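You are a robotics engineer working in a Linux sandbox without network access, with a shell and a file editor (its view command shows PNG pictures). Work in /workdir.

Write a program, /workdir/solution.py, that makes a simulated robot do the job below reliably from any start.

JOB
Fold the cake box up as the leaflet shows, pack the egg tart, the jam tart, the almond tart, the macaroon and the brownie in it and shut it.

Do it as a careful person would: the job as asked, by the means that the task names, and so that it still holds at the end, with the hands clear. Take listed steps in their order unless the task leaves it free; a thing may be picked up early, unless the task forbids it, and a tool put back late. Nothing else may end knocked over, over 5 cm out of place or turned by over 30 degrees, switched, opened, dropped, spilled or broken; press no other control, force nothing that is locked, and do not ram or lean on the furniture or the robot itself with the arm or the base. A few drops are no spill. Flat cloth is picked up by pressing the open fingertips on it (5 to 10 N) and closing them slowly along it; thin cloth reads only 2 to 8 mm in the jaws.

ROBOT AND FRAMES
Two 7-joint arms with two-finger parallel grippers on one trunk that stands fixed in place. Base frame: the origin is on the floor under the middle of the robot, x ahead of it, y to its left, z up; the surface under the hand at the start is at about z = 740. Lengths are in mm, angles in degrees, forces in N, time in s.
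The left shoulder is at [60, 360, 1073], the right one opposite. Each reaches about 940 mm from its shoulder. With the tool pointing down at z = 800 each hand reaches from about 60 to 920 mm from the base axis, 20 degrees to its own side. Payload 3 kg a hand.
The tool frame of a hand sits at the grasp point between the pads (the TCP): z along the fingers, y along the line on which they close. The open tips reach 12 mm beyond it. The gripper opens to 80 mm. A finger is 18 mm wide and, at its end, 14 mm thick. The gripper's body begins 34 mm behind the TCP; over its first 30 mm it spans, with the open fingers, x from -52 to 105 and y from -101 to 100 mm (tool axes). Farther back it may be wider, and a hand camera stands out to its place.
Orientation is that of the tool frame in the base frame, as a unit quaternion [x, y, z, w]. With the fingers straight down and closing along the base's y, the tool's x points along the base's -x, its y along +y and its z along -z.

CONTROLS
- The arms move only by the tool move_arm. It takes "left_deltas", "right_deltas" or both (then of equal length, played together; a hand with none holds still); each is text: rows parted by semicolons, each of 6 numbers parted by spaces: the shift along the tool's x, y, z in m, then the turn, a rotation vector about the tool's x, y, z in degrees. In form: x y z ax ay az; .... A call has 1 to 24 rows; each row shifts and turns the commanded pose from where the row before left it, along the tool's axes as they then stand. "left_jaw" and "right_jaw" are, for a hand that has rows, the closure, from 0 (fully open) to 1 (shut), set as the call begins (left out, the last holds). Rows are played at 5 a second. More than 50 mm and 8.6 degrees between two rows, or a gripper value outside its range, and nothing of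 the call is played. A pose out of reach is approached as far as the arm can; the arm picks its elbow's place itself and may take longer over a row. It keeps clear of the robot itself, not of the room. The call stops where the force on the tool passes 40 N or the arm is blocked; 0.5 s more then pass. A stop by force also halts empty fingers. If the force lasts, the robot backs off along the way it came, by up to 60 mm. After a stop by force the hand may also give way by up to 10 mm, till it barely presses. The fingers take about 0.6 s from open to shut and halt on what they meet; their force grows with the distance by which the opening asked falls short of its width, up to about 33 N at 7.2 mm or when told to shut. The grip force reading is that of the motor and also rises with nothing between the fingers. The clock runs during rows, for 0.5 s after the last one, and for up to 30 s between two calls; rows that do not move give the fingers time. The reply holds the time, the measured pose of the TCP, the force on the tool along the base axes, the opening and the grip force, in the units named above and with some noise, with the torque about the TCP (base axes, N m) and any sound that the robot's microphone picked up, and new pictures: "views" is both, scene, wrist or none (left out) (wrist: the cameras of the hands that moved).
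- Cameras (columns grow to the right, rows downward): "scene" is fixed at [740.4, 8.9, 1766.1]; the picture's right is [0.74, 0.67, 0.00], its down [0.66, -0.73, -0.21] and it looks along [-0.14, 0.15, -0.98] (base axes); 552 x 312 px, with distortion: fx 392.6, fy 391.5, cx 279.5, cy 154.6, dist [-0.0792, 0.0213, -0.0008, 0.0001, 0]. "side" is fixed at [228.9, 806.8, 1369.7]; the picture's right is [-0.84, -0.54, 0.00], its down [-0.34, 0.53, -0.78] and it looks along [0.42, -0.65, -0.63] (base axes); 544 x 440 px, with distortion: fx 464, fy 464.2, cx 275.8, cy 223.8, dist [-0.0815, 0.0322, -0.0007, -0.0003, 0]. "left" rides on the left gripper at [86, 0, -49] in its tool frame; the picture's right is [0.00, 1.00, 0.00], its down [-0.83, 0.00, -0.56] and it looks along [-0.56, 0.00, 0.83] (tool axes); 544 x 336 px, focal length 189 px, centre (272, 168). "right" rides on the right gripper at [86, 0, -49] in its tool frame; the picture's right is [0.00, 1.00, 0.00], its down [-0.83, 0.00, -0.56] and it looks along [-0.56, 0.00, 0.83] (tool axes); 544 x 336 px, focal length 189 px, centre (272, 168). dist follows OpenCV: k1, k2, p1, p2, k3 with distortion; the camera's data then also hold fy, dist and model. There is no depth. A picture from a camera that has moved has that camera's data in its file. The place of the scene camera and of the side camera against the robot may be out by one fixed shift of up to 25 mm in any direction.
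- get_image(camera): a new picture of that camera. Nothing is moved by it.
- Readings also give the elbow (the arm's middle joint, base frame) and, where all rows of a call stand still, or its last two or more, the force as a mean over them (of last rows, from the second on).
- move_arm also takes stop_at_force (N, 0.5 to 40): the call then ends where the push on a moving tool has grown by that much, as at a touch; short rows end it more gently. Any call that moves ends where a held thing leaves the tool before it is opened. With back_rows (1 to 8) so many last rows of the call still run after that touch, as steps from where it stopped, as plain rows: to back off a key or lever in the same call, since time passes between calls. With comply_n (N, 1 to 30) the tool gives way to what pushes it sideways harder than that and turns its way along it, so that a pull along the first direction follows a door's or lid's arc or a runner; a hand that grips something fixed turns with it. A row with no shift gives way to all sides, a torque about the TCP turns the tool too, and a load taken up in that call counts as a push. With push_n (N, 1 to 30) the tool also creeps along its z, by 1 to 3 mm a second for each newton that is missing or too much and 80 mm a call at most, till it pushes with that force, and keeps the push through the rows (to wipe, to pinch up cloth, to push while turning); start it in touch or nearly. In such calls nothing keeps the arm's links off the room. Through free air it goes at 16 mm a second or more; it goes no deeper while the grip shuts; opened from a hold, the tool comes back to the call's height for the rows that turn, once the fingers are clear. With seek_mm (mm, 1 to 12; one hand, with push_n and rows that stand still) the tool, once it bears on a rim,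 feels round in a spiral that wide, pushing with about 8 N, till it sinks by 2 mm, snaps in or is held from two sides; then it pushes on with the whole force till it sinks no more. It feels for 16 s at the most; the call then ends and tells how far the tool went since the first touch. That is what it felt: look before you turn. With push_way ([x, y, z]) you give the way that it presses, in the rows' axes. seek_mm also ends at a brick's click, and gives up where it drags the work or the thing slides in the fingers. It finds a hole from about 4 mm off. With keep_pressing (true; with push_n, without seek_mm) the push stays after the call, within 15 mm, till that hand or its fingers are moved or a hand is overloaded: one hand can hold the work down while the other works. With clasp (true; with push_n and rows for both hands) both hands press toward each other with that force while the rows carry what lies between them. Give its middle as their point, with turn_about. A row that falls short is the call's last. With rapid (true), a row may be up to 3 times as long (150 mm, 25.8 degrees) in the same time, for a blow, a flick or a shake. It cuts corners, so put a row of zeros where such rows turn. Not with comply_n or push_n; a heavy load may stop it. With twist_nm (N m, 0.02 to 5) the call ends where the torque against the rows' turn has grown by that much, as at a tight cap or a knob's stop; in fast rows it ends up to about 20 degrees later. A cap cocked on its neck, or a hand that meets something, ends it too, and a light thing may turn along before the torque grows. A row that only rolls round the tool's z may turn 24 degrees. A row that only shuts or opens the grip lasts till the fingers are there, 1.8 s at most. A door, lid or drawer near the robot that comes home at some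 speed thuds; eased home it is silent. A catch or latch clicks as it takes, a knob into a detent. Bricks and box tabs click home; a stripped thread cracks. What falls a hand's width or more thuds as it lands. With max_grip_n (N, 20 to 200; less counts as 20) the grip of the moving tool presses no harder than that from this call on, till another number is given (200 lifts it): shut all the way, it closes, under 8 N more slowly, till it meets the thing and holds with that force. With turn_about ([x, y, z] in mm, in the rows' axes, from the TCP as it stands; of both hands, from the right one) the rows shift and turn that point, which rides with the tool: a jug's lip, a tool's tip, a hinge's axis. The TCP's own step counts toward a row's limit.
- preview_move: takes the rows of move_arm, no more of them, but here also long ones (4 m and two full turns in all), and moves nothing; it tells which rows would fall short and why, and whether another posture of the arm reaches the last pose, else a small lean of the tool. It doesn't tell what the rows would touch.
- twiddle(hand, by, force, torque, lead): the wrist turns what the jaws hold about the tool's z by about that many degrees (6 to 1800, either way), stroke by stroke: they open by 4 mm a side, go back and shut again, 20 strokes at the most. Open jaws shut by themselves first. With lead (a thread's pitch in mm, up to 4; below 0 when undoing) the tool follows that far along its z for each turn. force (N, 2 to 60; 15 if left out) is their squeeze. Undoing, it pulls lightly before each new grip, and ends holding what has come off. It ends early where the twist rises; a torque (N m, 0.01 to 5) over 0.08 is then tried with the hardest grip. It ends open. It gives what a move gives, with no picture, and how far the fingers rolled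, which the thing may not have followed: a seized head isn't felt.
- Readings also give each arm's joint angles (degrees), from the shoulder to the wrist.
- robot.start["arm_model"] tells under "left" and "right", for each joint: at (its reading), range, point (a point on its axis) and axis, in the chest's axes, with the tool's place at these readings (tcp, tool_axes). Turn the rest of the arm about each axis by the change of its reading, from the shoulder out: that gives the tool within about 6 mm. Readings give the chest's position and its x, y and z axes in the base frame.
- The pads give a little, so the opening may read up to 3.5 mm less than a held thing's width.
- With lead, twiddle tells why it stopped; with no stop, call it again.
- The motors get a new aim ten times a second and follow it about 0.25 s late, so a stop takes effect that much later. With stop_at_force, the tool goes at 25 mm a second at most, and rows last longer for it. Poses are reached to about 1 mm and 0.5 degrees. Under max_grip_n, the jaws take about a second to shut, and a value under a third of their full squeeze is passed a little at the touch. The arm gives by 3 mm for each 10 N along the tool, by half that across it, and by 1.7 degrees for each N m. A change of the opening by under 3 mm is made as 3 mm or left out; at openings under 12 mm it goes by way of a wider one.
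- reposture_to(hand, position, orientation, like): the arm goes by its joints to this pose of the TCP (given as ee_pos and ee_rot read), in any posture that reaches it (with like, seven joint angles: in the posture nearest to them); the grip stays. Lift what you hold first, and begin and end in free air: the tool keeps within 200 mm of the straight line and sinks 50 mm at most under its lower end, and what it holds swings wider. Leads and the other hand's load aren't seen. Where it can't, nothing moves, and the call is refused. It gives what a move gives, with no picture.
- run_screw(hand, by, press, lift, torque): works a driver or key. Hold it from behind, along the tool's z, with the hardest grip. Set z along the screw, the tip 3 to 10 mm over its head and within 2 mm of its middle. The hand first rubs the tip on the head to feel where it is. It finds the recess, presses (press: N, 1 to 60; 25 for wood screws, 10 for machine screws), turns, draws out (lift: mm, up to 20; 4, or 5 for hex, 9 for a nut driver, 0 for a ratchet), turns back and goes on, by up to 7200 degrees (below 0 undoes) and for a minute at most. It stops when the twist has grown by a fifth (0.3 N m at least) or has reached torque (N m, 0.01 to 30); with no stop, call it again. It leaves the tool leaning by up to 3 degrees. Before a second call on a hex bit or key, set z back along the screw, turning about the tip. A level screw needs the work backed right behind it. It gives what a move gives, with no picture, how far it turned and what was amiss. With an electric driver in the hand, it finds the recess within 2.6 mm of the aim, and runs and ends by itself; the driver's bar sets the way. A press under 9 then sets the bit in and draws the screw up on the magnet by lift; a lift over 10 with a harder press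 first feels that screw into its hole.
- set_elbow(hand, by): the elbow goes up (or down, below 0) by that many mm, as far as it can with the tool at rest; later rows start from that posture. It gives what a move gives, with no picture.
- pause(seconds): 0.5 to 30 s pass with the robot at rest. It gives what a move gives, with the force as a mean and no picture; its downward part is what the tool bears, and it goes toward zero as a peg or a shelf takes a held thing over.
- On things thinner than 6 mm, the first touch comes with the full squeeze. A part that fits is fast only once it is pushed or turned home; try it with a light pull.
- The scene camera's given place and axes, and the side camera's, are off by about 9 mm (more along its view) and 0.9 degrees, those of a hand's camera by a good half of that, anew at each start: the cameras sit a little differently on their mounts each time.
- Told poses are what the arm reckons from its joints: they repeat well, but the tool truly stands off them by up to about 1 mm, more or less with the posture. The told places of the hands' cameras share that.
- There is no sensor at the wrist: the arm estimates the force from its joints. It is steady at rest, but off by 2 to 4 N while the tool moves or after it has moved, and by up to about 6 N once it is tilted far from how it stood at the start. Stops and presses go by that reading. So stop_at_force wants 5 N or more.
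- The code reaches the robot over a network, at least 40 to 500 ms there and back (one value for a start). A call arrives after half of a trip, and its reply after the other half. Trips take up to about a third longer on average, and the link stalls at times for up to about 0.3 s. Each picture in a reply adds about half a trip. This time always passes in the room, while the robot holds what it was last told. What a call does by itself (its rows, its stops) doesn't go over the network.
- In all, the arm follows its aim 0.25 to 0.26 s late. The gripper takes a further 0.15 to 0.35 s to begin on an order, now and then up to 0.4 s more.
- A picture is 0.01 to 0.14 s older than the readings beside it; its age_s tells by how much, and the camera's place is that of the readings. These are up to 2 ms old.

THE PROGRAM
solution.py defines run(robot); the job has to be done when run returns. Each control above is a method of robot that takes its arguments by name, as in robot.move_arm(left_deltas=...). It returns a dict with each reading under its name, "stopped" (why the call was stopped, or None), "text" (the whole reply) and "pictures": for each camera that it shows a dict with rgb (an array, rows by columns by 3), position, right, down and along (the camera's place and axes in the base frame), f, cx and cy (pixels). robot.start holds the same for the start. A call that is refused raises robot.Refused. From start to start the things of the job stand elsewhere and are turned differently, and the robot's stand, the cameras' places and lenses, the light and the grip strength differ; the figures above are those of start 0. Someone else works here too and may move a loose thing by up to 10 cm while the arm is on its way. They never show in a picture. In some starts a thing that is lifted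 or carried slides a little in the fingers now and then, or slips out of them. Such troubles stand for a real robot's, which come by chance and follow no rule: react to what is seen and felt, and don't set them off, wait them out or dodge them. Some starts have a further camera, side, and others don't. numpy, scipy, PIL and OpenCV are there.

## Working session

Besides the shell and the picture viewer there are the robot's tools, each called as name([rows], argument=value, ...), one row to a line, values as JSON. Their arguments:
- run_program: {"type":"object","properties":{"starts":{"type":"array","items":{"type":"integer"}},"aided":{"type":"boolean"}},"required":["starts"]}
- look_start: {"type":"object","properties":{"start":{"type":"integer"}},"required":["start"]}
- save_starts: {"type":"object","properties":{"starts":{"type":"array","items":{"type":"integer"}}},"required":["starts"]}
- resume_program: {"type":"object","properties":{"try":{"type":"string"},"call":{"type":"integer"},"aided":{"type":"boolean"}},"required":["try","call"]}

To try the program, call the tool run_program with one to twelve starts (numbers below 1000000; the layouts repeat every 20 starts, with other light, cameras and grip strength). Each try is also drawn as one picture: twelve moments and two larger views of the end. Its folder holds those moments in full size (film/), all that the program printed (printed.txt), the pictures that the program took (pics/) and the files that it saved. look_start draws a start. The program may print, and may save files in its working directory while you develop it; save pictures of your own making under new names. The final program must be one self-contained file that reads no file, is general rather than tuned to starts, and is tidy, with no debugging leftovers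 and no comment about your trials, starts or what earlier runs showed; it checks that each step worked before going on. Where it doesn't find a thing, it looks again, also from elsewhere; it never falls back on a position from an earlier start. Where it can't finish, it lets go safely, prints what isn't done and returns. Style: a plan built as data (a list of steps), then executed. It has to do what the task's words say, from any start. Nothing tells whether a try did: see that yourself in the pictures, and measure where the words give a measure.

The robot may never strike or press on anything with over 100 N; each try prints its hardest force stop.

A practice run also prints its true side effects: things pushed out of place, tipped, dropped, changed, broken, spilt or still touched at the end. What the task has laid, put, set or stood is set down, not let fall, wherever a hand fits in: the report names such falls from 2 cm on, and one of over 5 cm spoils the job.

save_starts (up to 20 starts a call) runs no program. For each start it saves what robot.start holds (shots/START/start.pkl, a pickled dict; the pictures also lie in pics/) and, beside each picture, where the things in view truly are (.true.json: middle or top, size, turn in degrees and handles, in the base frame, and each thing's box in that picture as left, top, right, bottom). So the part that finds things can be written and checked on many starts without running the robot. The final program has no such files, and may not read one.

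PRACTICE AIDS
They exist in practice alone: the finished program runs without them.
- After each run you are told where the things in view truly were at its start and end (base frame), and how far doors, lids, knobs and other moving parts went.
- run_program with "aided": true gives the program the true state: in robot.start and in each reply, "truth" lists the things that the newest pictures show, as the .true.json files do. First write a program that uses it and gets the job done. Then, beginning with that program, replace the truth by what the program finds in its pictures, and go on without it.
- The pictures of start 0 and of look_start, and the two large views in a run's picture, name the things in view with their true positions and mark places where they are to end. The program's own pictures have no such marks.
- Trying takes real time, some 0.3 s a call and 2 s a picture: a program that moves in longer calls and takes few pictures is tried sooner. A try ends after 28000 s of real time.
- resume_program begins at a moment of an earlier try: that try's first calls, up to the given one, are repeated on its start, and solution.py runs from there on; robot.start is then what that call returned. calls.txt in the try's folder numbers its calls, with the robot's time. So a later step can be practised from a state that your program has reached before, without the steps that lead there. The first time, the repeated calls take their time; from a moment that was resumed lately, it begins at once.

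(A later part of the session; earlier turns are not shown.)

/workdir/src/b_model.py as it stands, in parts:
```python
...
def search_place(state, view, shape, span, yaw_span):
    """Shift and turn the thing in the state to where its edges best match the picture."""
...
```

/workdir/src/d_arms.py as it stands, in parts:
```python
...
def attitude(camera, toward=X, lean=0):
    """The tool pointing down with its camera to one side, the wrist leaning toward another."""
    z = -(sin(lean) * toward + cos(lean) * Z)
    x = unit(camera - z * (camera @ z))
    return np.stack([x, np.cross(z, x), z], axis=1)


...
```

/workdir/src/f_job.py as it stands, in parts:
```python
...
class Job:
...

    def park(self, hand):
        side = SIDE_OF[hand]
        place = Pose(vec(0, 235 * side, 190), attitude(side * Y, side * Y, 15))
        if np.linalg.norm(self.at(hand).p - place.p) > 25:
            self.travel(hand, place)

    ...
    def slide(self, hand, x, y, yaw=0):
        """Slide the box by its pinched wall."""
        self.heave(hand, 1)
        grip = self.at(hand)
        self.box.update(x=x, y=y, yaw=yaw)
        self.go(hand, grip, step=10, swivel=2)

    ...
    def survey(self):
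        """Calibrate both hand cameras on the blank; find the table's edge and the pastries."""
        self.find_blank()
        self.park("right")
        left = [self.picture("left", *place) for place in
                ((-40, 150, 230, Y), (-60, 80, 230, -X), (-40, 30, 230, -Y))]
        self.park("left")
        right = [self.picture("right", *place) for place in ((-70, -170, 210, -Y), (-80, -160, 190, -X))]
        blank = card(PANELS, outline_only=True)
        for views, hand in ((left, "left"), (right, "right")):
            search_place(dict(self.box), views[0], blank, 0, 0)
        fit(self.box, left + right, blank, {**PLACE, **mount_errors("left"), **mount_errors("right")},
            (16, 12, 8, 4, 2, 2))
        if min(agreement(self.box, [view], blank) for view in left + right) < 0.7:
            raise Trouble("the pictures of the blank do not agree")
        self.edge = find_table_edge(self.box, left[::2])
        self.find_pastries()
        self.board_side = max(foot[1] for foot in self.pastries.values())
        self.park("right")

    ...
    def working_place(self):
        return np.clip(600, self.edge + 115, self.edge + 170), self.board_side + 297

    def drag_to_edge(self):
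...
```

```bash
cd /workdir; python3 - <<'E'
s=open('src/f_job.py').read()
s=s.replace('''    def park(self, hand):
        side = SIDE_OF[hand]
        place = Pose(vec(0, 235 * side, 190), attitude(side * Y, side * Y, 15))''','''    def park(self, hand, distance=235):
        side = SIDE_OF[hand]
        place = Pose(vec(0, distance * side, 190), attitude(side * Y, side * Y, 15))''')
s=s.replace('''        return np.clip(600, self.edge + 115, self.edge + 170), self.board_side + 297
''','''        """Far enough from the pastries for a hand to come in low at the front."""
        return np.clip(600, self.edge + 115, self.edge + 170), max(self.board_side + 297, 110)

    def packing_place(self):
        """Near enough for the right hand to reach all over the tray."""
        return np.clip(585, self.edge + 92, self.edge + 170), max(self.board_side + 170, 110)
''')
s=s.replace('''        self.park("right")
        self.slide("left", np.clip(580, self.edge + 92, self.edge + 170), self.board_side + 170)
''','''        self.park("right", 235 + self.box["y"] - self.packing_place()[1])
        self.slide("left", *self.packing_place())
''')
s=s.replace('''        for views, hand in ((left, "left"), (right, "right")):
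            search_place(dict(self.box), views[0], blank, 0, 0)
''','')
open('src/f_job.py','w').write(s)
E
(python3 mock2.py 10 11 12 8 > tmp/m1.txt 2>&1 &  python3 mock2.py 2 5 7 9 > tmp/m2.txt 2>&1; wait); cat tmp/m1.txt tmp/m2.txt | grep -v "left side l fold_left_side.*floor"
```

```text
layout 10 edge 494 pmax -188.0 428 calls 821 s
    fold the left lid wing l hook_lid_flap:1112 clear(14, 'cam', 'l5')
    fold the left lid wing l hook_lid_flap:1112 lim1j7
    fold the left lid wing l hook_lid_flap:1115 lim0j7
    fold the left lid wing l hook_lid_flap:1116 lim0j7
    fold the left lid wing l lift_hooked:866 err7
    fold the left lid wing l lift_hooked:866 lim0j1
    fold the left lid wing l lift_hooked:868 err8
    fold the left lid wing l lift_hooked:868 lim0j3
    fold the left lid wing l drive_over:862 clear(14, 'l5', 'l5')
    fold the right lid win l hook_lid_flap:1112 clear(1, 'l4', 'l5')
    fold the right lid win r heave:705 clear(1, 'l5', 'l4')
    fold the right lid win l hook_lid_flap:1115 clear(2, 'l4', 'l5')
    fold the right lid win l hook_lid_flap:1116 clear(3, 'l5', 'l5')
    fold the right lid win l lift_hooked:866 clear(1, 'l4', 'l5')
    fold the right lid win l lift_hooked:868 clear(1, 'l5', 'l5')
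    fold the right lid win l drive_over:858 clear(1, 'l4', 'l5')
    fold the right lid win l drive_over:862 clear(1, 'l5', 'l5')
    fold the right lid win l picture:740 clear(23, 'l4', 'l5')
    fold the lid flap l hook_lid_flap:1115 clear(3, 'l4', 'l5')
    fold the lid flap l hook_lid_flap:1116 clear(3, 'l4', 'l5')
    fold the lid flap r heave:705 clear(5, 'l5', 'l4')
    fold the lid flap l lift_hooked:866 clear(2, 'l4', 'l5')
    fold the lid flap l lift_hooked:868 clear(0, 'l5', 'l5')
    fold the lid flap l drive_over:862 clear(3, 'l4', 'l5')
    prop the lid on the le r picture:740 clear(18, 'l5', 'l4')
    pack the egg tart r pack:1229 clear(1, 'l5', 'l4')
    pack the egg tart r pack:1232 clear(2, 'l5', 'l4')
    pack the egg tart r pack:1235 clear(2, 'l5', 'l4')
    pack the jam tart r pack:1229 clear(15, 'l5', 'l4')
    pack the jam tart r pack:1232 clear(24, 'l5', 'l4')
    pack the jam tart r pack:1235 clear(16, 'l5', 'l4')
    pack the almond tart r pack:1229 clear(1, 'l5', 'l4')
    pack the almond tart r pack:1232 clear(3, 'l5', 'l4')
    pack the almond tart r pack:1235 clear(2, 'l5', 'l4')
layout 11 edge 494 pmax 12.0 428 calls 815 s
    fold in the right fron r bend:993 err72
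    fold in the right fron r bend:994 err100
    fold in the right fron r bend:996 err97
    fold in the right back r pinch:694 err28
    fold in the right back r pinch:695 err72
    fold in the right back r pinch:697 err72
    fold in the right back r heave:705 err75
    fold in the right back r unpinch:716 err75
    fold in the right back r unpinch:717 err55
    fold in the right back r park:683 err13
    fold the left lid wing l hook_lid_flap:1115 err9
    fold the left lid wing l hook_lid_flap:1115 lim0j7
    fold the left lid wing l hook_lid_flap:1116 err11
    fold the left lid wing l hook_lid_flap:1116 lim1j7
    fold the left lid wing l lift_hooked:866 err19
    fold the left lid wing l lift_hooked:866 lim1j7
    fold the left lid wing l lift_hooked:868 err21
    fold the left lid wing l lift_hooked:868 lim1j3
    fold the left lid wing l drive_over:862 clear(1, 'l4', 'l5')
    fold the left lid wing l picture:740 clear(21, 'l4', 'l5')
    fold the right lid win l hook_lid_flap:1112 clear(1, 'l4', 'l5')
    fold the right lid win r heave:705 clear(2, 'l5', 'l4')
    fold the right lid win l hook_lid_flap:1115 clear(1, 'l3', 'l5')
    fold the right lid win l hook_lid_flap:1116 clear(1, 'l3', 'l5')
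    fold the right lid win l lift_hooked:866 clear(2, 'l4', 'l5')
    fold the right lid win l lift_hooked:868 clear(1, 'l4', 'l5')
    fold the right lid win l drive_over:858 clear(1, 'l5', 'l5')
    fold the right lid win l drive_over:862 clear(1, 'l4', 'l5')
    fold the right lid win l picture:740 clear(1, 'l4', 'l5')
    fold the lid flap l hook_lid_flap:1112 clear(13, 'l4', 'l5')
    fold the lid flap r heave:705 clear(4, 'l5', 'l4')
    fold the lid flap l hook_lid_flap:1115 clear(1, 'l3', 'l5')
    fold the lid flap l hook_lid_flap:1116 clear(2, 'l4', 'l5')
    fold the lid flap l lift_hooked:866 clear(3, 'l4', 'l5')
    fold the lid flap l lift_hooked:868 clear(1, 'l4', 'l5')
    fold the lid flap l drive_over:862 clear(1, 'l4', 'l5')
    fold the lid flap l picture:740 clear(21, 'l4', 'l5')
    prop the lid on the le l get_under_lid:1078 clear(13, 'l4', 'l5')
    prop the lid on the le r heave:705 clear(11, 'l5', 'l4')
    prop the lid on the le l get_under_lid:1080 clear(4, 'l3', 'l5')
    prop the lid on the le r unpinch:717 clear(24, 'l5', 'l4')
    prop the lid on the le r picture:740 clear(3, 'l5', 'l4')
    pack the egg tart r pack:1229 clear(2, 'l5', 'l4')
    pack the egg tart r pack:1232 clear(1, 'l5', 'l4')
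    pack the egg tart r pack:1235 clear(1, 'l5', 'l3')
    pack the jam tart r pack:1229 clear(3, 'l5', 'l4')
    pack the jam tart r pack:1232 clear(7, 'l5', 'l4')
    pack the jam tart r pack:1235 clear(1, 'l5', 'l4')
    pack the almond tart r pack:1229 clear(1, 'l5', 'l3')
    pack the almond tart r pack:1232 clear(1, 'l5', 'l4')
    pack the almond tart r pack:1235 clear(2, 'l5', 'l4')
    pack the macaroon r pack:1229 clear(20, 'l5', 'l4')
    pack the macaroon r pack:1232 clear(21, 'l5', 'l4')
layout 12 edge 341 pmax -14.0 429 calls 822 s
    fold up the left side r fold_left_side:929 floor(0, 'hand')
    fold up the left side r fold_left_side:930 floor(-6, 'hand')
    fold up the right side l drive_over:855 err5
    fold up the right side l drive_over:858 err8
    fold up the right side l drive_over:861 err17
    slide the blank back o l pinch:694 err5
    slide the blank back o l pinch:694 lim0j4
    slide the blank back o l pinch:695 clear(14, 'l4', 'l5')
    slide the blank back o l pinch:695 lim0j4
    slide the blank back o l pinch:697 clear(14, 'l4', 'l5')
    slide the blank back o l pinch:697 lim2j4
    slide the blank back o l heave:705 lim2j4
    slide the blank back o l slide:712 clear(5, 'l4', 'l5')
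    slide the blank back o l picture:740 clear(5, 'l4', 'l5')
    set the left side upri l bend_further:876 clear(16, 'l5', 'l5')
    set the left side upri l bend_further:877 clear(4, 'l5', 'l5')
    set the left side upri l bend_further:878 clear(12, 'l5', 'l5')
    fold up the front wall r raise_front:1024 clear(17, 'l5', 'l6')
    fold the left lid wing l hook_lid_flap:1112 clear(12, 'cam', 'l5')
    fold the left lid wing l hook_lid_flap:1112 lim1j4
    fold the left lid wing l hook_lid_flap:1115 err3
    fold the left lid wing l hook_lid_flap:1115 lim0j4
    fold the left lid wing l hook_lid_flap:1116 err2
    fold the left lid wing l hook_lid_flap:1116 lim1j6
layout 8 edge 391 pmax -185.0 428 calls 822 s
    fold the left lid wing l hook_lid_flap:1112 clear(11, 'cam', 'l5')
    fold the left lid wing l hook_lid_flap:1115 lim0j7
    fold the left lid wing l hook_lid_flap:1116 lim0j7
    fold the left lid wing l lift_hooked:866 err8
    fold the left lid wing l lift_hooked:866 lim0j7
    fold the left lid wing l lift_hooked:868 err17
    fold the left lid wing l lift_hooked:868 lim0j3
    fold the left lid wing l drive_over:862 clear(14, 'l5', 'l5')
    fold the right lid win l hook_lid_flap:1112 clear(2, 'l4', 'l5')
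    fold the right lid win r heave:705 clear(2, 'l5', 'l4')
    fold the right lid win l hook_lid_flap:1115 clear(2, 'l4', 'l5')
    fold the right lid win l hook_lid_flap:1116 clear(1, 'l4', 'l5')
    fold the right lid win l lift_hooked:866 clear(2, 'l4', 'l5')
    fold the right lid win l lift_hooked:868 clear(1, 'l4', 'l5')
    fold the right lid win l drive_over:858 clear(1, 'l5', 'l5')
    fold the right lid win l drive_over:862 clear(1, 'l5', 'l5')
    fold the right lid win l picture:740 clear(20, 'l4', 'l5')
    fold the lid flap l hook_lid_flap:1115 clear(3, 'l4', 'l5')
    fold the lid flap l hook_lid_flap:1116 clear(1, 'l4', 'l5')
    fold the lid flap r heave:705 clear(3, 'l5', 'l4')
    fold the lid flap l lift_hooked:866 clear(2, 'l4', 'l5')
    fold the lid flap l lift_hooked:868 clear(2, 'l4', 'l5')
    fold the lid flap l drive_over:862 clear(2, 'l4', 'l5')
    prop the lid on the le l get_under_lid:1078 clear(21, 'l4', 'l5')
    prop the lid on the le r heave:705 clear(10, 'l5', 'l4')
    prop the lid on the le l get_under_lid:1080 clear(10, 'l3', 'l5')
    prop the lid on the le r picture:740 clear(4, 'l5', 'l4')
    pack the egg tart r pack:1229 clear(2, 'l5', 'l3')
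    pack the egg tart r pack:1232 clear(2, 'l5', 'l4')
    pack the egg tart r pack:1235 clear(1, 'l5', 'l4')
    pack the jam tart r pack:1229 clear(3, 'l5', 'l4')
    pack the jam tart r pack:1232 clear(16, 'l5', 'l4')
    pack the jam tart r pack:1235 clear(2, 'l5', 'l4')
    pack the almond tart r pack:1229 clear(2, 'l5', 'l3')
    pack the almond tart r pack:1232 clear(2, 'l5', 'l4')
    pack the almond tart r pack:1235 clear(1, 'l5', 'l4')
layout 2 edge 341 pmax -38.0 429 calls 819 s
    fold up the left side r fold_left_side:929 floor(0, 'hand')
    fold up the left side r fold_left_side:930 floor(-6, 'hand')
    fold up the right side l picture:740 lim2j4
    fold up the right side l drive_over:855 lim0j6
    fold up the right side l drive_over:855 err4
    fold up the right side l drive_over:858 err2
    fold up the right side l drive_over:858 lim0j6
    fold up the right side l drive_over:861 err12
    fold up the right side l drive_over:861 lim0j6
    slide the blank back o l pinch:694 err10
    slide the blank back o l pinch:694 lim0j4
    slide the blank back o l pinch:695 err3
    slide the blank back o l pinch:695 lim0j4
    fold up the front wall r raise_front:1024 clear(21, 'l5', 'l6')
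    fold the left lid wing l hook_lid_flap:1112 clear(9, 'cam', 'l5')
    fold the left lid wing l hook_lid_flap:1112 lim2j4
    fold the left lid wing l hook_lid_flap:1115 err3
    fold the left lid wing l hook_lid_flap:1115 lim0j6
    fold the left lid wing l hook_lid_flap:1116 err2
    fold the left lid wing l hook_lid_flap:1116 lim0j6
layout 5 edge 391 pmax 12.0 429 calls 821 s
    fold up the left side r fold_left_side:929 floor(0, 'hand')
    fold up the left side r fold_left_side:930 floor(-6, 'hand')
    fold up the left side r drive_over:855 err4
    fold up the left side r drive_over:858 err6
    fold up the left side r drive_over:861 err10
    fold up the right side l drive_over:855 err4
    fold up the right side l drive_over:855 lim2j6
    fold up the right side l drive_over:861 err10
    slide the blank back o l pinch:694 lim1j4
    fold in the right fron r bend:993 err26
    fold in the right fron r bend:994 err55
    fold in the right fron r bend:996 err12
    fold in the right back r pinch:695 err3
    fold in the right back r pinch:697 err3
    fold in the right back r heave:705 err3
    fold in the right back r unpinch:716 err3
    fold up the front wall r raise_front:1024 clear(24, 'l5', 'l6')
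    fold the left lid wing l hook_lid_flap:1115 lim0j7
    fold the left lid wing l hook_lid_flap:1116 err6
    fold the left lid wing l hook_lid_flap:1116 lim0j7
    fold the left lid wing l lift_hooked:866 err16
    fold the left lid wing l lift_hooked:866 lim0j7
    fold the left lid wing l lift_hooked:868 err34
    fold the left lid wing l lift_hooked:868 lim1j3
    fold the left lid wing l drive_over:862 clear(1, 'l5', 'l5')
    fold the left lid wing l picture:740 clear(18, 'l4', 'l5')
    fold the right lid win l hook_lid_flap:1112 clear(0, 'l4', 'l5')
    fold the right lid win r heave:705 clear(1, 'l5', 'l4')
    fold the right lid win l hook_lid_flap:1115 clear(0, 'l3', 'l5')
    fold the right lid win l hook_lid_flap:1116 clear(0, 'l4', 'l5')
    fold the right lid win l lift_hooked:866 clear(1, 'l3', 'l5')
    fold the right lid win l lift_hooked:868 clear(0, 'l5', 'l5')
    fold the right lid win l drive_over:858 clear(1, 'l5', 'l5')
    fold the right lid win l drive_over:862 clear(1, 'l4', 'l5')
    fold the right lid win l picture:740 clear(2, 'l5', 'l5')
    fold the lid flap l hook_lid_flap:1112 clear(13, 'l4', 'l5')
    fold the lid flap r heave:705 clear(2, 'l5', 'l4')
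    fold the lid flap l hook_lid_flap:1115 clear(1, 'l4', 'l5')
    fold the lid flap l hook_lid_flap:1116 clear(2, 'l4', 'l6')
    fold the lid flap l lift_hooked:866 clear(0, 'l4', 'l5')
    fold the lid flap l lift_hooked:868 clear(2, 'l4', 'l5')
    fold the lid flap l drive_over:862 clear(1, 'l4', 'l5')
    fold the lid flap l picture:740 clear(15, 'l4', 'l5')
    prop the lid on the le l get_under_lid:1078 clear(7, 'l4', 'l5')
    prop the lid on the le r heave:705 clear(4, 'l5', 'l4')
    prop the lid on the le l get_under_lid:1080 clear(1, 'l4', 'l5')
    prop the lid on the le r unpinch:717 clear(8, 'l5', 'l4')
    prop the lid on the le r picture:740 clear(2, 'l5', 'l3')
    pack the egg tart r pack:1229 clear(2, 'l5', 'l4')
    pack the egg tart r pack:1232 clear(1, 'l5', 'l3')
    pack the egg tart r pack:1235 clear(1, 'l5', 'l4')
    pack the jam tart r pack:1229 clear(4, 'l5', 'l4')
    pack the jam tart r pack:1232 clear(4, 'l5', 'l4')
    pack the jam tart r pack:1235 clear(4, 'l5', 'l4')
    pack the almond tart r pack:1229 clear(2, 'l5', 'l3')
    pack the almond tart r pack:1232 clear(1, 'l5', 'l4')
    pack the almond tart r pack:1235 clear(1, 'l5', 'l4')
    pack the macaroon r pack:1229 clear(3, 'l5', 'l4')
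    pack the macaroon r pack:1232 clear(2, 'l5', 'l4')
    pack the macaroon r pack:1235 clear(6, 'l5', 'l4')
layout 7 edge 494 pmax -78.0 428 calls 821 s
    fold in the right fron r bend:993 err4
    fold in the right fron r bend:994 err7
    fold in the right fron r bend:996 err50
    fold in the right fron r park:683 err115
    fold in the right back r pinch:694 err101
    fold in the right back r pinch:695 err124
    fold in the right back r pinch:697 err124
    fold in the right back r heave:705 err127
    fold in the right back r unpinch:716 err127
    fold in the right back r unpinch:717 err109
    fold in the right back r park:683 err115
    fold in the left back  r pinch:694 err137
    fold in the left back  r pinch:695 err152
    fold in the left back  r pinch:697 err152
    fold in the left back  r heave:705 err154
    fold in the left back  l bend:996 clear(11, 'l6', 'hand')
    fold in the left back  r unpinch:716 err154
    fold in the left back  r unpinch:717 err143
    fold in the left back  r park:683 err124
    fold up the front wall r raise_front:1017 err196
    fold up the front wall r raise_front:1018 err263
    fold up the front wall r raise_front:1020 err261
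    fold up the front wall r raise_front:1024 err210
    fold up the front wall r raise_front:1029 err222
    fold up the front wall r raise_front:1031 err187
    fold up the front wall r park:683 err180
    lock the inner wall's  r lock_front:1049 err165
    lock the inner wall's  r lock_front:1050 err161
    lock the inner wall's  r lock_front:1052 err150
    lock the inner wall's  r lock_front:1056 err148
    lock the inner wall's  r lock_front:1057 err172
    lock the inner wall's  r lock_front:1058 err172
    lock the inner wall's  r lock_front:1059 err160
< truncated lines 268-285 >
... lid win l hook_lid_flap:1116 clear(4, 'l5', 'hand')
    fold the right lid win l lift_hooked:866 clear(12, 'l5', 'hand')
    fold the right lid win l lift_hooked:868 clear(19, 'l5', 'hand')
    fold the right lid win l drive_over:862 clear(23, 'l6', 'hand')
    fold the lid flap r heave:705 err212
    prop the lid on the le r heave:705 err212
    prop the lid on the le r unpinch:716 err216
    prop the lid on the le r unpinch:717 err210
    prop the lid on the le r picture:740 clear(7, 'l5', 'l4')
    prop the lid on the le r picture:740 err190
    pack the egg tart r find_again:1167 err124
    pack the egg tart r pick:1207 err142
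    pack the egg tart r pick:1208 err157
    pack the egg tart r pick:1218 err180
    pack the egg tart r pick:1219 err180
    pack the egg tart r pick:1220 err178
    pack the egg tart r pack:1228 err156
    pack the egg tart r pack:1229 clear(3, 'l5', 'l4')
    pack the egg tart r pack:1229 err149
    pack the egg tart r pack:1232 clear(3, 'l5', 'l4')
    pack the egg tart r pack:1232 err166
    pack the egg tart r pack:1233 err166
    pack the egg tart r pack:1235 clear(3, 'l5', 'l4')
    pack the egg tart r pack:1235 err159
    pack the jam tart r find_again:1167 err163
    pack the jam tart r pick:1207 err175
    pack the jam tart r pick:1208 err187
    pack the jam tart r pick:1218 err212
    pack the jam tart r pick:1219 err212
    pack the jam tart r pick:1220 err210
    pack the jam tart r pack:1228 err192
    pack the jam tart r pack:1229 clear(20, 'l5', 'l4')
    pack the jam tart r pack:1229 err175
    pack the jam tart r pack:1232 clear(20, 'l5', 'l4')
    pack the jam tart r pack:1232 err157
    pack the jam tart r pack:1233 err157
    pack the jam tart r pack:1235 clear(18, 'l5', 'l4')
    pack the jam tart r pack:1235 err149
    pack the almond tart r find_again:1167 err85
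    pack the almond tart r pick:1207 err109
    pack the almond tart r pick:1208 err121
    pack the almond tart r pick:1218 err158
    pack the almond tart r pick:1219 err158
    pack the almond tart r pick:1220 err155
    pack the almond tart r pack:1228 err129
    pack the almond tart r pack:1229 clear(3, 'l5', 'l4')
    pack the almond tart r pack:1229 err121
    pack the almond tart r pack:1232 clear(1, 'l5', 'l4')
    pack the almond tart r pack:1232 err158
    pack the almond tart r pack:1233 err158
    pack the almond tart r pack:1235 clear(3, 'l5', 'l4')
    pack the almond tart r pack:1235 err151
    pack the macaroon r find_again:1167 err103
    pack the macaroon r pick:1207 err124
    pack the macaroon r pick:1208 err134
    pack the macaroon r pick:1218 err168
    pack the macaroon r pick:1219 err168
    pack the macaroon r pick:1220 err165
    pack the macaroon r pack:1228 err141
    pack the macaroon r pack:1229 err143
    pack the macaroon r pack:1232 err176
    pack the macaroon r pack:1233 err176
    pack the macaroon r pack:1235 clear(22, 'l5', 'l4')
    pack the macaroon r pack:1235 err169
    pack the brownie r find_again:1167 err112
    pack the brownie r pick:1207 err96
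    pack the brownie r pick:1208 err113
    pack the brownie r pick:1218 err153
    pack the brownie r pick:1219 err153
    pack the brownie r pick:1220 err150
    pack the brownie r pack:1228 err122
    pack the brownie r pack:1229 err121
    pack the brownie r pack:1232 err164
    pack the brownie r pack:1233 err164
    pack the brownie r pack:1235 err157
    shut the lid r shut:1246 err205
    shut the lid r shut:1247 err207
    shut the lid r shut:1250 err198
    shut the lid r shut:1255 err198
    shut the lid r shut:1257 err178
    shut the lid r shut:1258 err170
    shut the lid r shut:1260 err174
    shut the lid r shut:1261 err193
    shut the lid r park:683 err198
layout 9 edge 494 pmax -33.0 428 calls 814 s
    fold in the right fron r bend:993 err25
    fold in the right fron r bend:994 err30
    fold in the right fron r bend:996 err22
    fold in the right back r pinch:695 err10
    fold in the right back r pinch:697 err10
    fold in the right back r heave:705 err10
    fold in the right back r unpinch:716 err10
    fold in the right back r unpinch:717 err3
    fold in the right back r unpinch:717 lim2j4
    fold in the right back r park:683 err99
    fold in the right back r park:683 lim0j4
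    fold in the left back  r pinch:694 err99
    fold in the left back  r pinch:694 lim0j4
    fold in the left back  r pinch:695 err86
    fold in the left back  r pinch:695 lim0j2
    fold in the left back  r pinch:697 err78
    fold in the left back  r pinch:697 lim0j4
    fold in the left back  r heave:705 err78
    fold in the left back  r heave:705 lim0j4
    fold in the left back  r unpinch:716 err78
    fold in the left back  r unpinch:716 lim0j4
    fold in the left back  r unpinch:717 err91
    fold in the left back  r unpinch:717 lim0j4
    fold in the left back  r park:683 err100
    fold in the left back  r park:683 lim0j4
    fold up the front wall r raise_front:1017 err166
    fold up the front wall r raise_front:1017 lim0j4
    fold up the front wall r raise_front:1018 err163
    fold up the front wall r raise_front:1018 lim0j2
    fold up the front wall r raise_front:1020 err149
    fold up the front wall r raise_front:1020 lim0j2
    fold up the front wall r raise_front:1024 clear(16, 'cam', 'hand')
    fold up the front wall r raise_front:1024 err133
    fold up the front wall r raise_front:1024 lim0j4
    fold up the front wall r raise_front:1029 err114
    fold up the front wall r raise_front:1029 lim0j4
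    fold up the front wall r raise_front:1031 err142
    fold up the front wall r raise_front:1031 lim0j4
    fold up the front wall r park:683 err149
    fold up the front wall r park:683 lim0j4
    lock the inner wall's  r lock_front:1049 err132
    lock the inner wall's  r lock_front:1049 lim1j4
    lock the inner wall's  r lock_front:1050 err132
    lock the inner wall's  r lock_front:1050 lim1j4
    lock the inner wall's  r lock_front:1052 err136
    lock the inner wall's  r lock_front:1052 lim1j4
    lock the inner wall's  r lock_front:1056 err144
    lock the inner wall's  r lock_front:1056 lim1j4
    lock the inner wall's  r lock_front:1057 err172
    lock the inner wall's  r lock_front:1057 lim1j4
    lock the inner wall's  r lock_front:1058 err172
    lock the inner wall's  r lock_front:1058 lim1j4
    lock the inner wall's  r lock_front:1059 err159
    lock the inner wall's  r lock_front:1059 lim1j4
    lock the inner wall's  r park:683 err147
    lock the inner wall's  r park:683 lim1j4
    fold up the back wall r pinch:694 err194
    fold up the back wall r pinch:694 lim1j4
    fold up the back wall r pinch:695 err206
    fold up the back wall r pinch:695 lim1j4
    fold up the back wall r pinch:697 err206
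    fold up the back wall r pinch:697 lim1j4
    fold up the back wall r heave:705 err209
    fold up the back wall r heave:705 lim1j4
    fold the left lid wing l hook_lid_flap:1112 clear(13, 'hand', 'hand')
    fold the left lid wing l hook_lid_flap:1115 lim0j7
    fold the left lid wing l hook_lid_flap:1116 lim0j7
    fold the left lid wing l lift_hooked:866 err11
    fold the left lid wing l lift_hooked:866 lim0j7
    fold the left lid wing l lift_hooked:868 err18
    fold the left lid wing l lift_hooked:868 lim2j1
    fold the left lid wing l drive_over:862 clear(23, 'l5', 'l5')
    fold the left lid wing l picture:740 clear(20, 'l6', 'l5')
    fold the right lid win l hook_lid_flap:1112 clear(0, 'l5', 'l5')
    fold the right lid win r heave:705 clear(1, 'l5', 'l4')
    fold the right lid win r heave:705 err206
    fold the right lid win r heave:705 lim1j4
    fold the right lid win l hook_lid_flap:1115 clear(1, 'l5', 'hand')
    fold the right lid win l hook_lid_flap:1116 clear(1, 'l5', 'l7')
    fold the right lid win l lift_hooked:866 clear(2, 'l5', 'hand')
    fold the right lid win l lift_hooked:868 clear(2, 'l5', 'hand')
    fold the right lid win l drive_over:862 clear(18, 'l5', 'l5')
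    fold the right lid win l picture:740 clear(21, 'l5', 'l5')
    fold the lid flap l hook_lid_flap:1112 clear(23, 'l5', 'l5')
    fold the lid flap r heave:705 err206
    fold the lid flap r heave:705 lim1j4
    fold the lid flap l hook_lid_flap:1115 clear(12, 'l4', 'l5')
    fold the lid flap l hook_lid_flap:1116 clear(15, 'l4', 'l5')
    fold the lid flap r heave:705 clear(11, 'l5', 'l4')
    fold the lid flap l lift_hooked:866 clear(15, 'l5', 'hand')
    fold the lid flap l lift_hooked:868 clear(19, 'l4', 'l5')
    fold the lid flap l drive_over:862 clear(14, 'l5', 'l5')
    fold the lid flap l picture:740 clear(20, 'l6', 'l5')
    prop the lid on the le r heave:705 err206
    prop the lid on the le r heave:705 lim1j4
    prop the lid on the le r unpinch:716 err210
    prop the lid on the le r unpinch:716 lim1j4
    prop the lid on the le r unpinch:717 err201
    prop the lid on the le r unpinch:717 lim1j4
    prop the lid on the le r picture:740 clear(2, 'l5', 'l4')
    prop the lid on the le r picture:740 err178
    prop the lid on the le r picture:740 lim1j4
    pack the egg tart r find_again:1167 err113
    pack the egg tart r find_again:1167 lim1j4
    pack the egg tart r pick:1207 err131
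    pack the egg tart r pick:1207 lim1j4
    pack the egg tart r pick:1208 err147
    pack the egg tart r pick:1208 lim1j4
    pack the egg tart r pick:1218 err180
    pack the egg tart r pick:1218 lim1j4
    pack the egg tart r pick:1219 err180
    pack the egg tart r pick:1219 lim1j4
    pack the egg tart r pick:1220 err177
    pack the egg tart r pick:1220 lim1j4
    pack the egg tart r pack:1228 err153
    pack the egg tart r pack:1228 lim1j4
    pack the egg tart r pack:1229 clear(2, 'l5', 'l4')
    pack the egg tart r pack:1229 err138
    pack the egg tart r pack:1229 lim1j4
    pack the egg tart r pack:1232 clear(2, 'l5', 'l4')
    pack the egg tart r pack:1232 err165
    pack the egg tart r pack:1232 lim1j4
    pack the egg tart r pack:1233 err165
    pack the egg tart r pack:1233 lim1j4
    pack the egg tart r pack:1235 clear(2, 'l5', 'l4')
    pack the egg tart r pack:1235 err160
    pack the egg tart r pack:1235 lim1j4
    pack the jam tart r find_again:1167 err132
    pack the jam tart r find_again:1167 lim1j4
    pack the jam tart r pick:1207 err148
    pack the jam tart r pick:1207 lim1j4
    pack the jam tart r pick:1208 err162
    pack the jam tart r pick:1208 lim1j4
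    pack the jam tart r pick:1218 err192
    pack the jam tart r pick:1218 lim1j4
    pack the jam tart r pick:1219 err192
    pack the jam tart r pick:1219 lim1j4
    pack the jam tart r pick:1220 err190
    pack the jam tart r pick:1220 lim1j4
    pack the jam tart r pack:1228 err168
    pack the jam tart r pack:1228 lim1j4
    pack the jam tart r pack:1229 clear(19, 'l5', 'l4')
    pack the jam tart r pack:1229 err151
    pack the jam tart r pack:1229 lim1j4
    pack the jam tart r pack:1232 clear(12, 'l5', 'l4')
    pack the jam tart r pack:1232 err162
    pack the jam tart r pack:1232 lim1j4
    pack the jam tart r pack:1233 err162
    pack the jam tart r pack:1233 lim1j4
    pack the jam tart r pack:1235 clear(12, 'l5', 'l4')
    pack the jam tart r pack:1235 err154
    pack the jam tart r pack:1235 lim1j4
    pack the almond tart r find_again:1167 err75
    pack the almond tart r find_again:1167 lim1j4
    pack the almond tart r pick:1207 err102
    pack the almond tart r pick:1207 lim1j4
    pack the almond tart r pick:1208 err122
    pack the almond tart r pick:1208 lim1j4
    pack the almond tart r pick:1218 err158
    pack the almond tart r pick:1218 lim1j4
    pack the almond tart r pick:1219 err158
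    pack the almond tart r pick:1219 lim1j4
    pack the almond tart r pick:1220 err156
    pack the almond tart r pick:1220 lim1j4
    pack the almond tart r pack:1228 err129
    pack the almond tart r pack:1228 lim1j4
    pack the almond tart r pack:1229 clear(4, 'l5', 'l4')
    pack the almond tart r pack:1229 err113
    pack the almond tart r pack:1229 lim1j4
    pack the almond tart r pack:1232 clear(3, 'l5', 'l4')
    pack the almond tart r pack:1232 err162
    pack the almond tart r pack:1232 lim1j4
    pack the almond tart r pack:1233 err162
    pack the almond tart r pack:1233 lim1j4
    pack the almond tart r pack:1235 clear(4, 'l5', 'l4')
    pack the almond tart r pack:1235 err154
    pack the almond tart r pack:1235 lim1j4
    pack the macaroon r find_again:1167 err87
    pack the macaroon r find_again:1167 lim1j4
    pack the macaroon r pick:1207 err111
    pack the macaroon r pick:1207 lim1j4
    pack the macaroon r pick:1208 err129
    pack the macaroon r pick:1208 lim1j4
    pack the macaroon r pick:1218 err164
    pack the macaroon r pick:1218 lim1j4
    pack the macaroon r pick:1219 err166
    pack the macaroon r pick:1219 lim1j4
    pack the macaroon r pick:1220 err163
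    pack the macaroon r pick:1220 lim1j4
    pack the macaroon r pack:1228 err136
    pack the macaroon r pack:1228 lim1j4
    pack the macaroon r pack:1229 clear(24, 'l5', 'l4')
    pack the macaroon r pack:1229 err129
    pack the macaroon r pack:1229 lim1j4
    pack the macaroon r pack:1232 clear(13, 'l5', 'l4')
    pack the macaroon r pack:1232 err172
    pack the macaroon r pack:1232 lim1j4
    pack the macaroon r pack:1233 err172
    pack the macaroon r pack:1233 lim1j4
    pack the macaroon r pack:1235 clear(13, 'l5', 'l4')
    pack the macaroon r pack:1235 err167
    pack the macaroon r pack:1235 lim1j4
    pack the brownie r find_again:1167 err98
    pack the brownie r find_again:1167 lim1j4
    pack the brownie r pick:1207 err12
    pack the brownie r pick:1207 lim1j4
    pack the brownie r pick:1208 err11
    pack the brownie r pick:1208 lim1j4
    pack the brownie r pick:1218 err35
    pack the brownie r pick:1218 lim1j4
    pack the brownie r pick:1219 err35
    pack the brownie r pick:1219 lim1j4
    pack the brownie r pick:1220 err32
    pack the brownie r pick:1220 lim1j4
    pack the brownie r pack:1228 err12
    pack the brownie r pack:1228 lim1j4
    pack the brownie r pack:1229 err51
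    pack the brownie r pack:1229 lim1j4
    pack the brownie r pack:1232 err71
    pack the brownie r pack:1232 lim1j4
    pack the brownie r pack:1233 err71
    pack the brownie r pack:1233 lim1j4
    pack the brownie r pack:1235 err66
    pack the brownie r pack:1235 lim1j4
    shut the lid r shut:1246 err148
    shut the lid r shut:1246 lim1j4
    shut the lid r shut:1247 err152
    shut the lid r shut:1247 lim1j4
    shut the lid r shut:1250 err151
    shut the lid r shut:1250 lim1j4
    shut the lid r shut:1255 err147
    shut the lid r shut:1255 lim1j4
    shut the lid r shut:1257 err135
    shut the lid r shut:1257 lim1j4
    shut the lid r shut:1258 err126
    shut the lid r shut:1258 lim1j4
    shut the lid r shut:1260 err124
    shut the lid r shut:1260 lim1j4
    shut the lid r shut:1261 err140
    shut the lid r shut:1261 lim1j4
    shut the lid r park:683 err147
    shut the lid r park:683 lim1j4
```

```bash
cd /workdir && ls && ls src && wc -l src/*
```

```text
dev
kin.py
log.txt
mk
mock.py
mock2.py
pics
runs
shots
solution.py
src
start0
tmp
tools.py
vt.py
a_head.py
b_model.py
c_scene.py
d_arms.py
e_poses.py
f_job.py
g_plan.py
   51 src/a_head.py
  276 src/b_model.py
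  100 src/c_scene.py
   97 src/d_arms.py
   99 src/e_poses.py
  651 src/f_job.py
   46 src/g_plan.py
 1320 total
```

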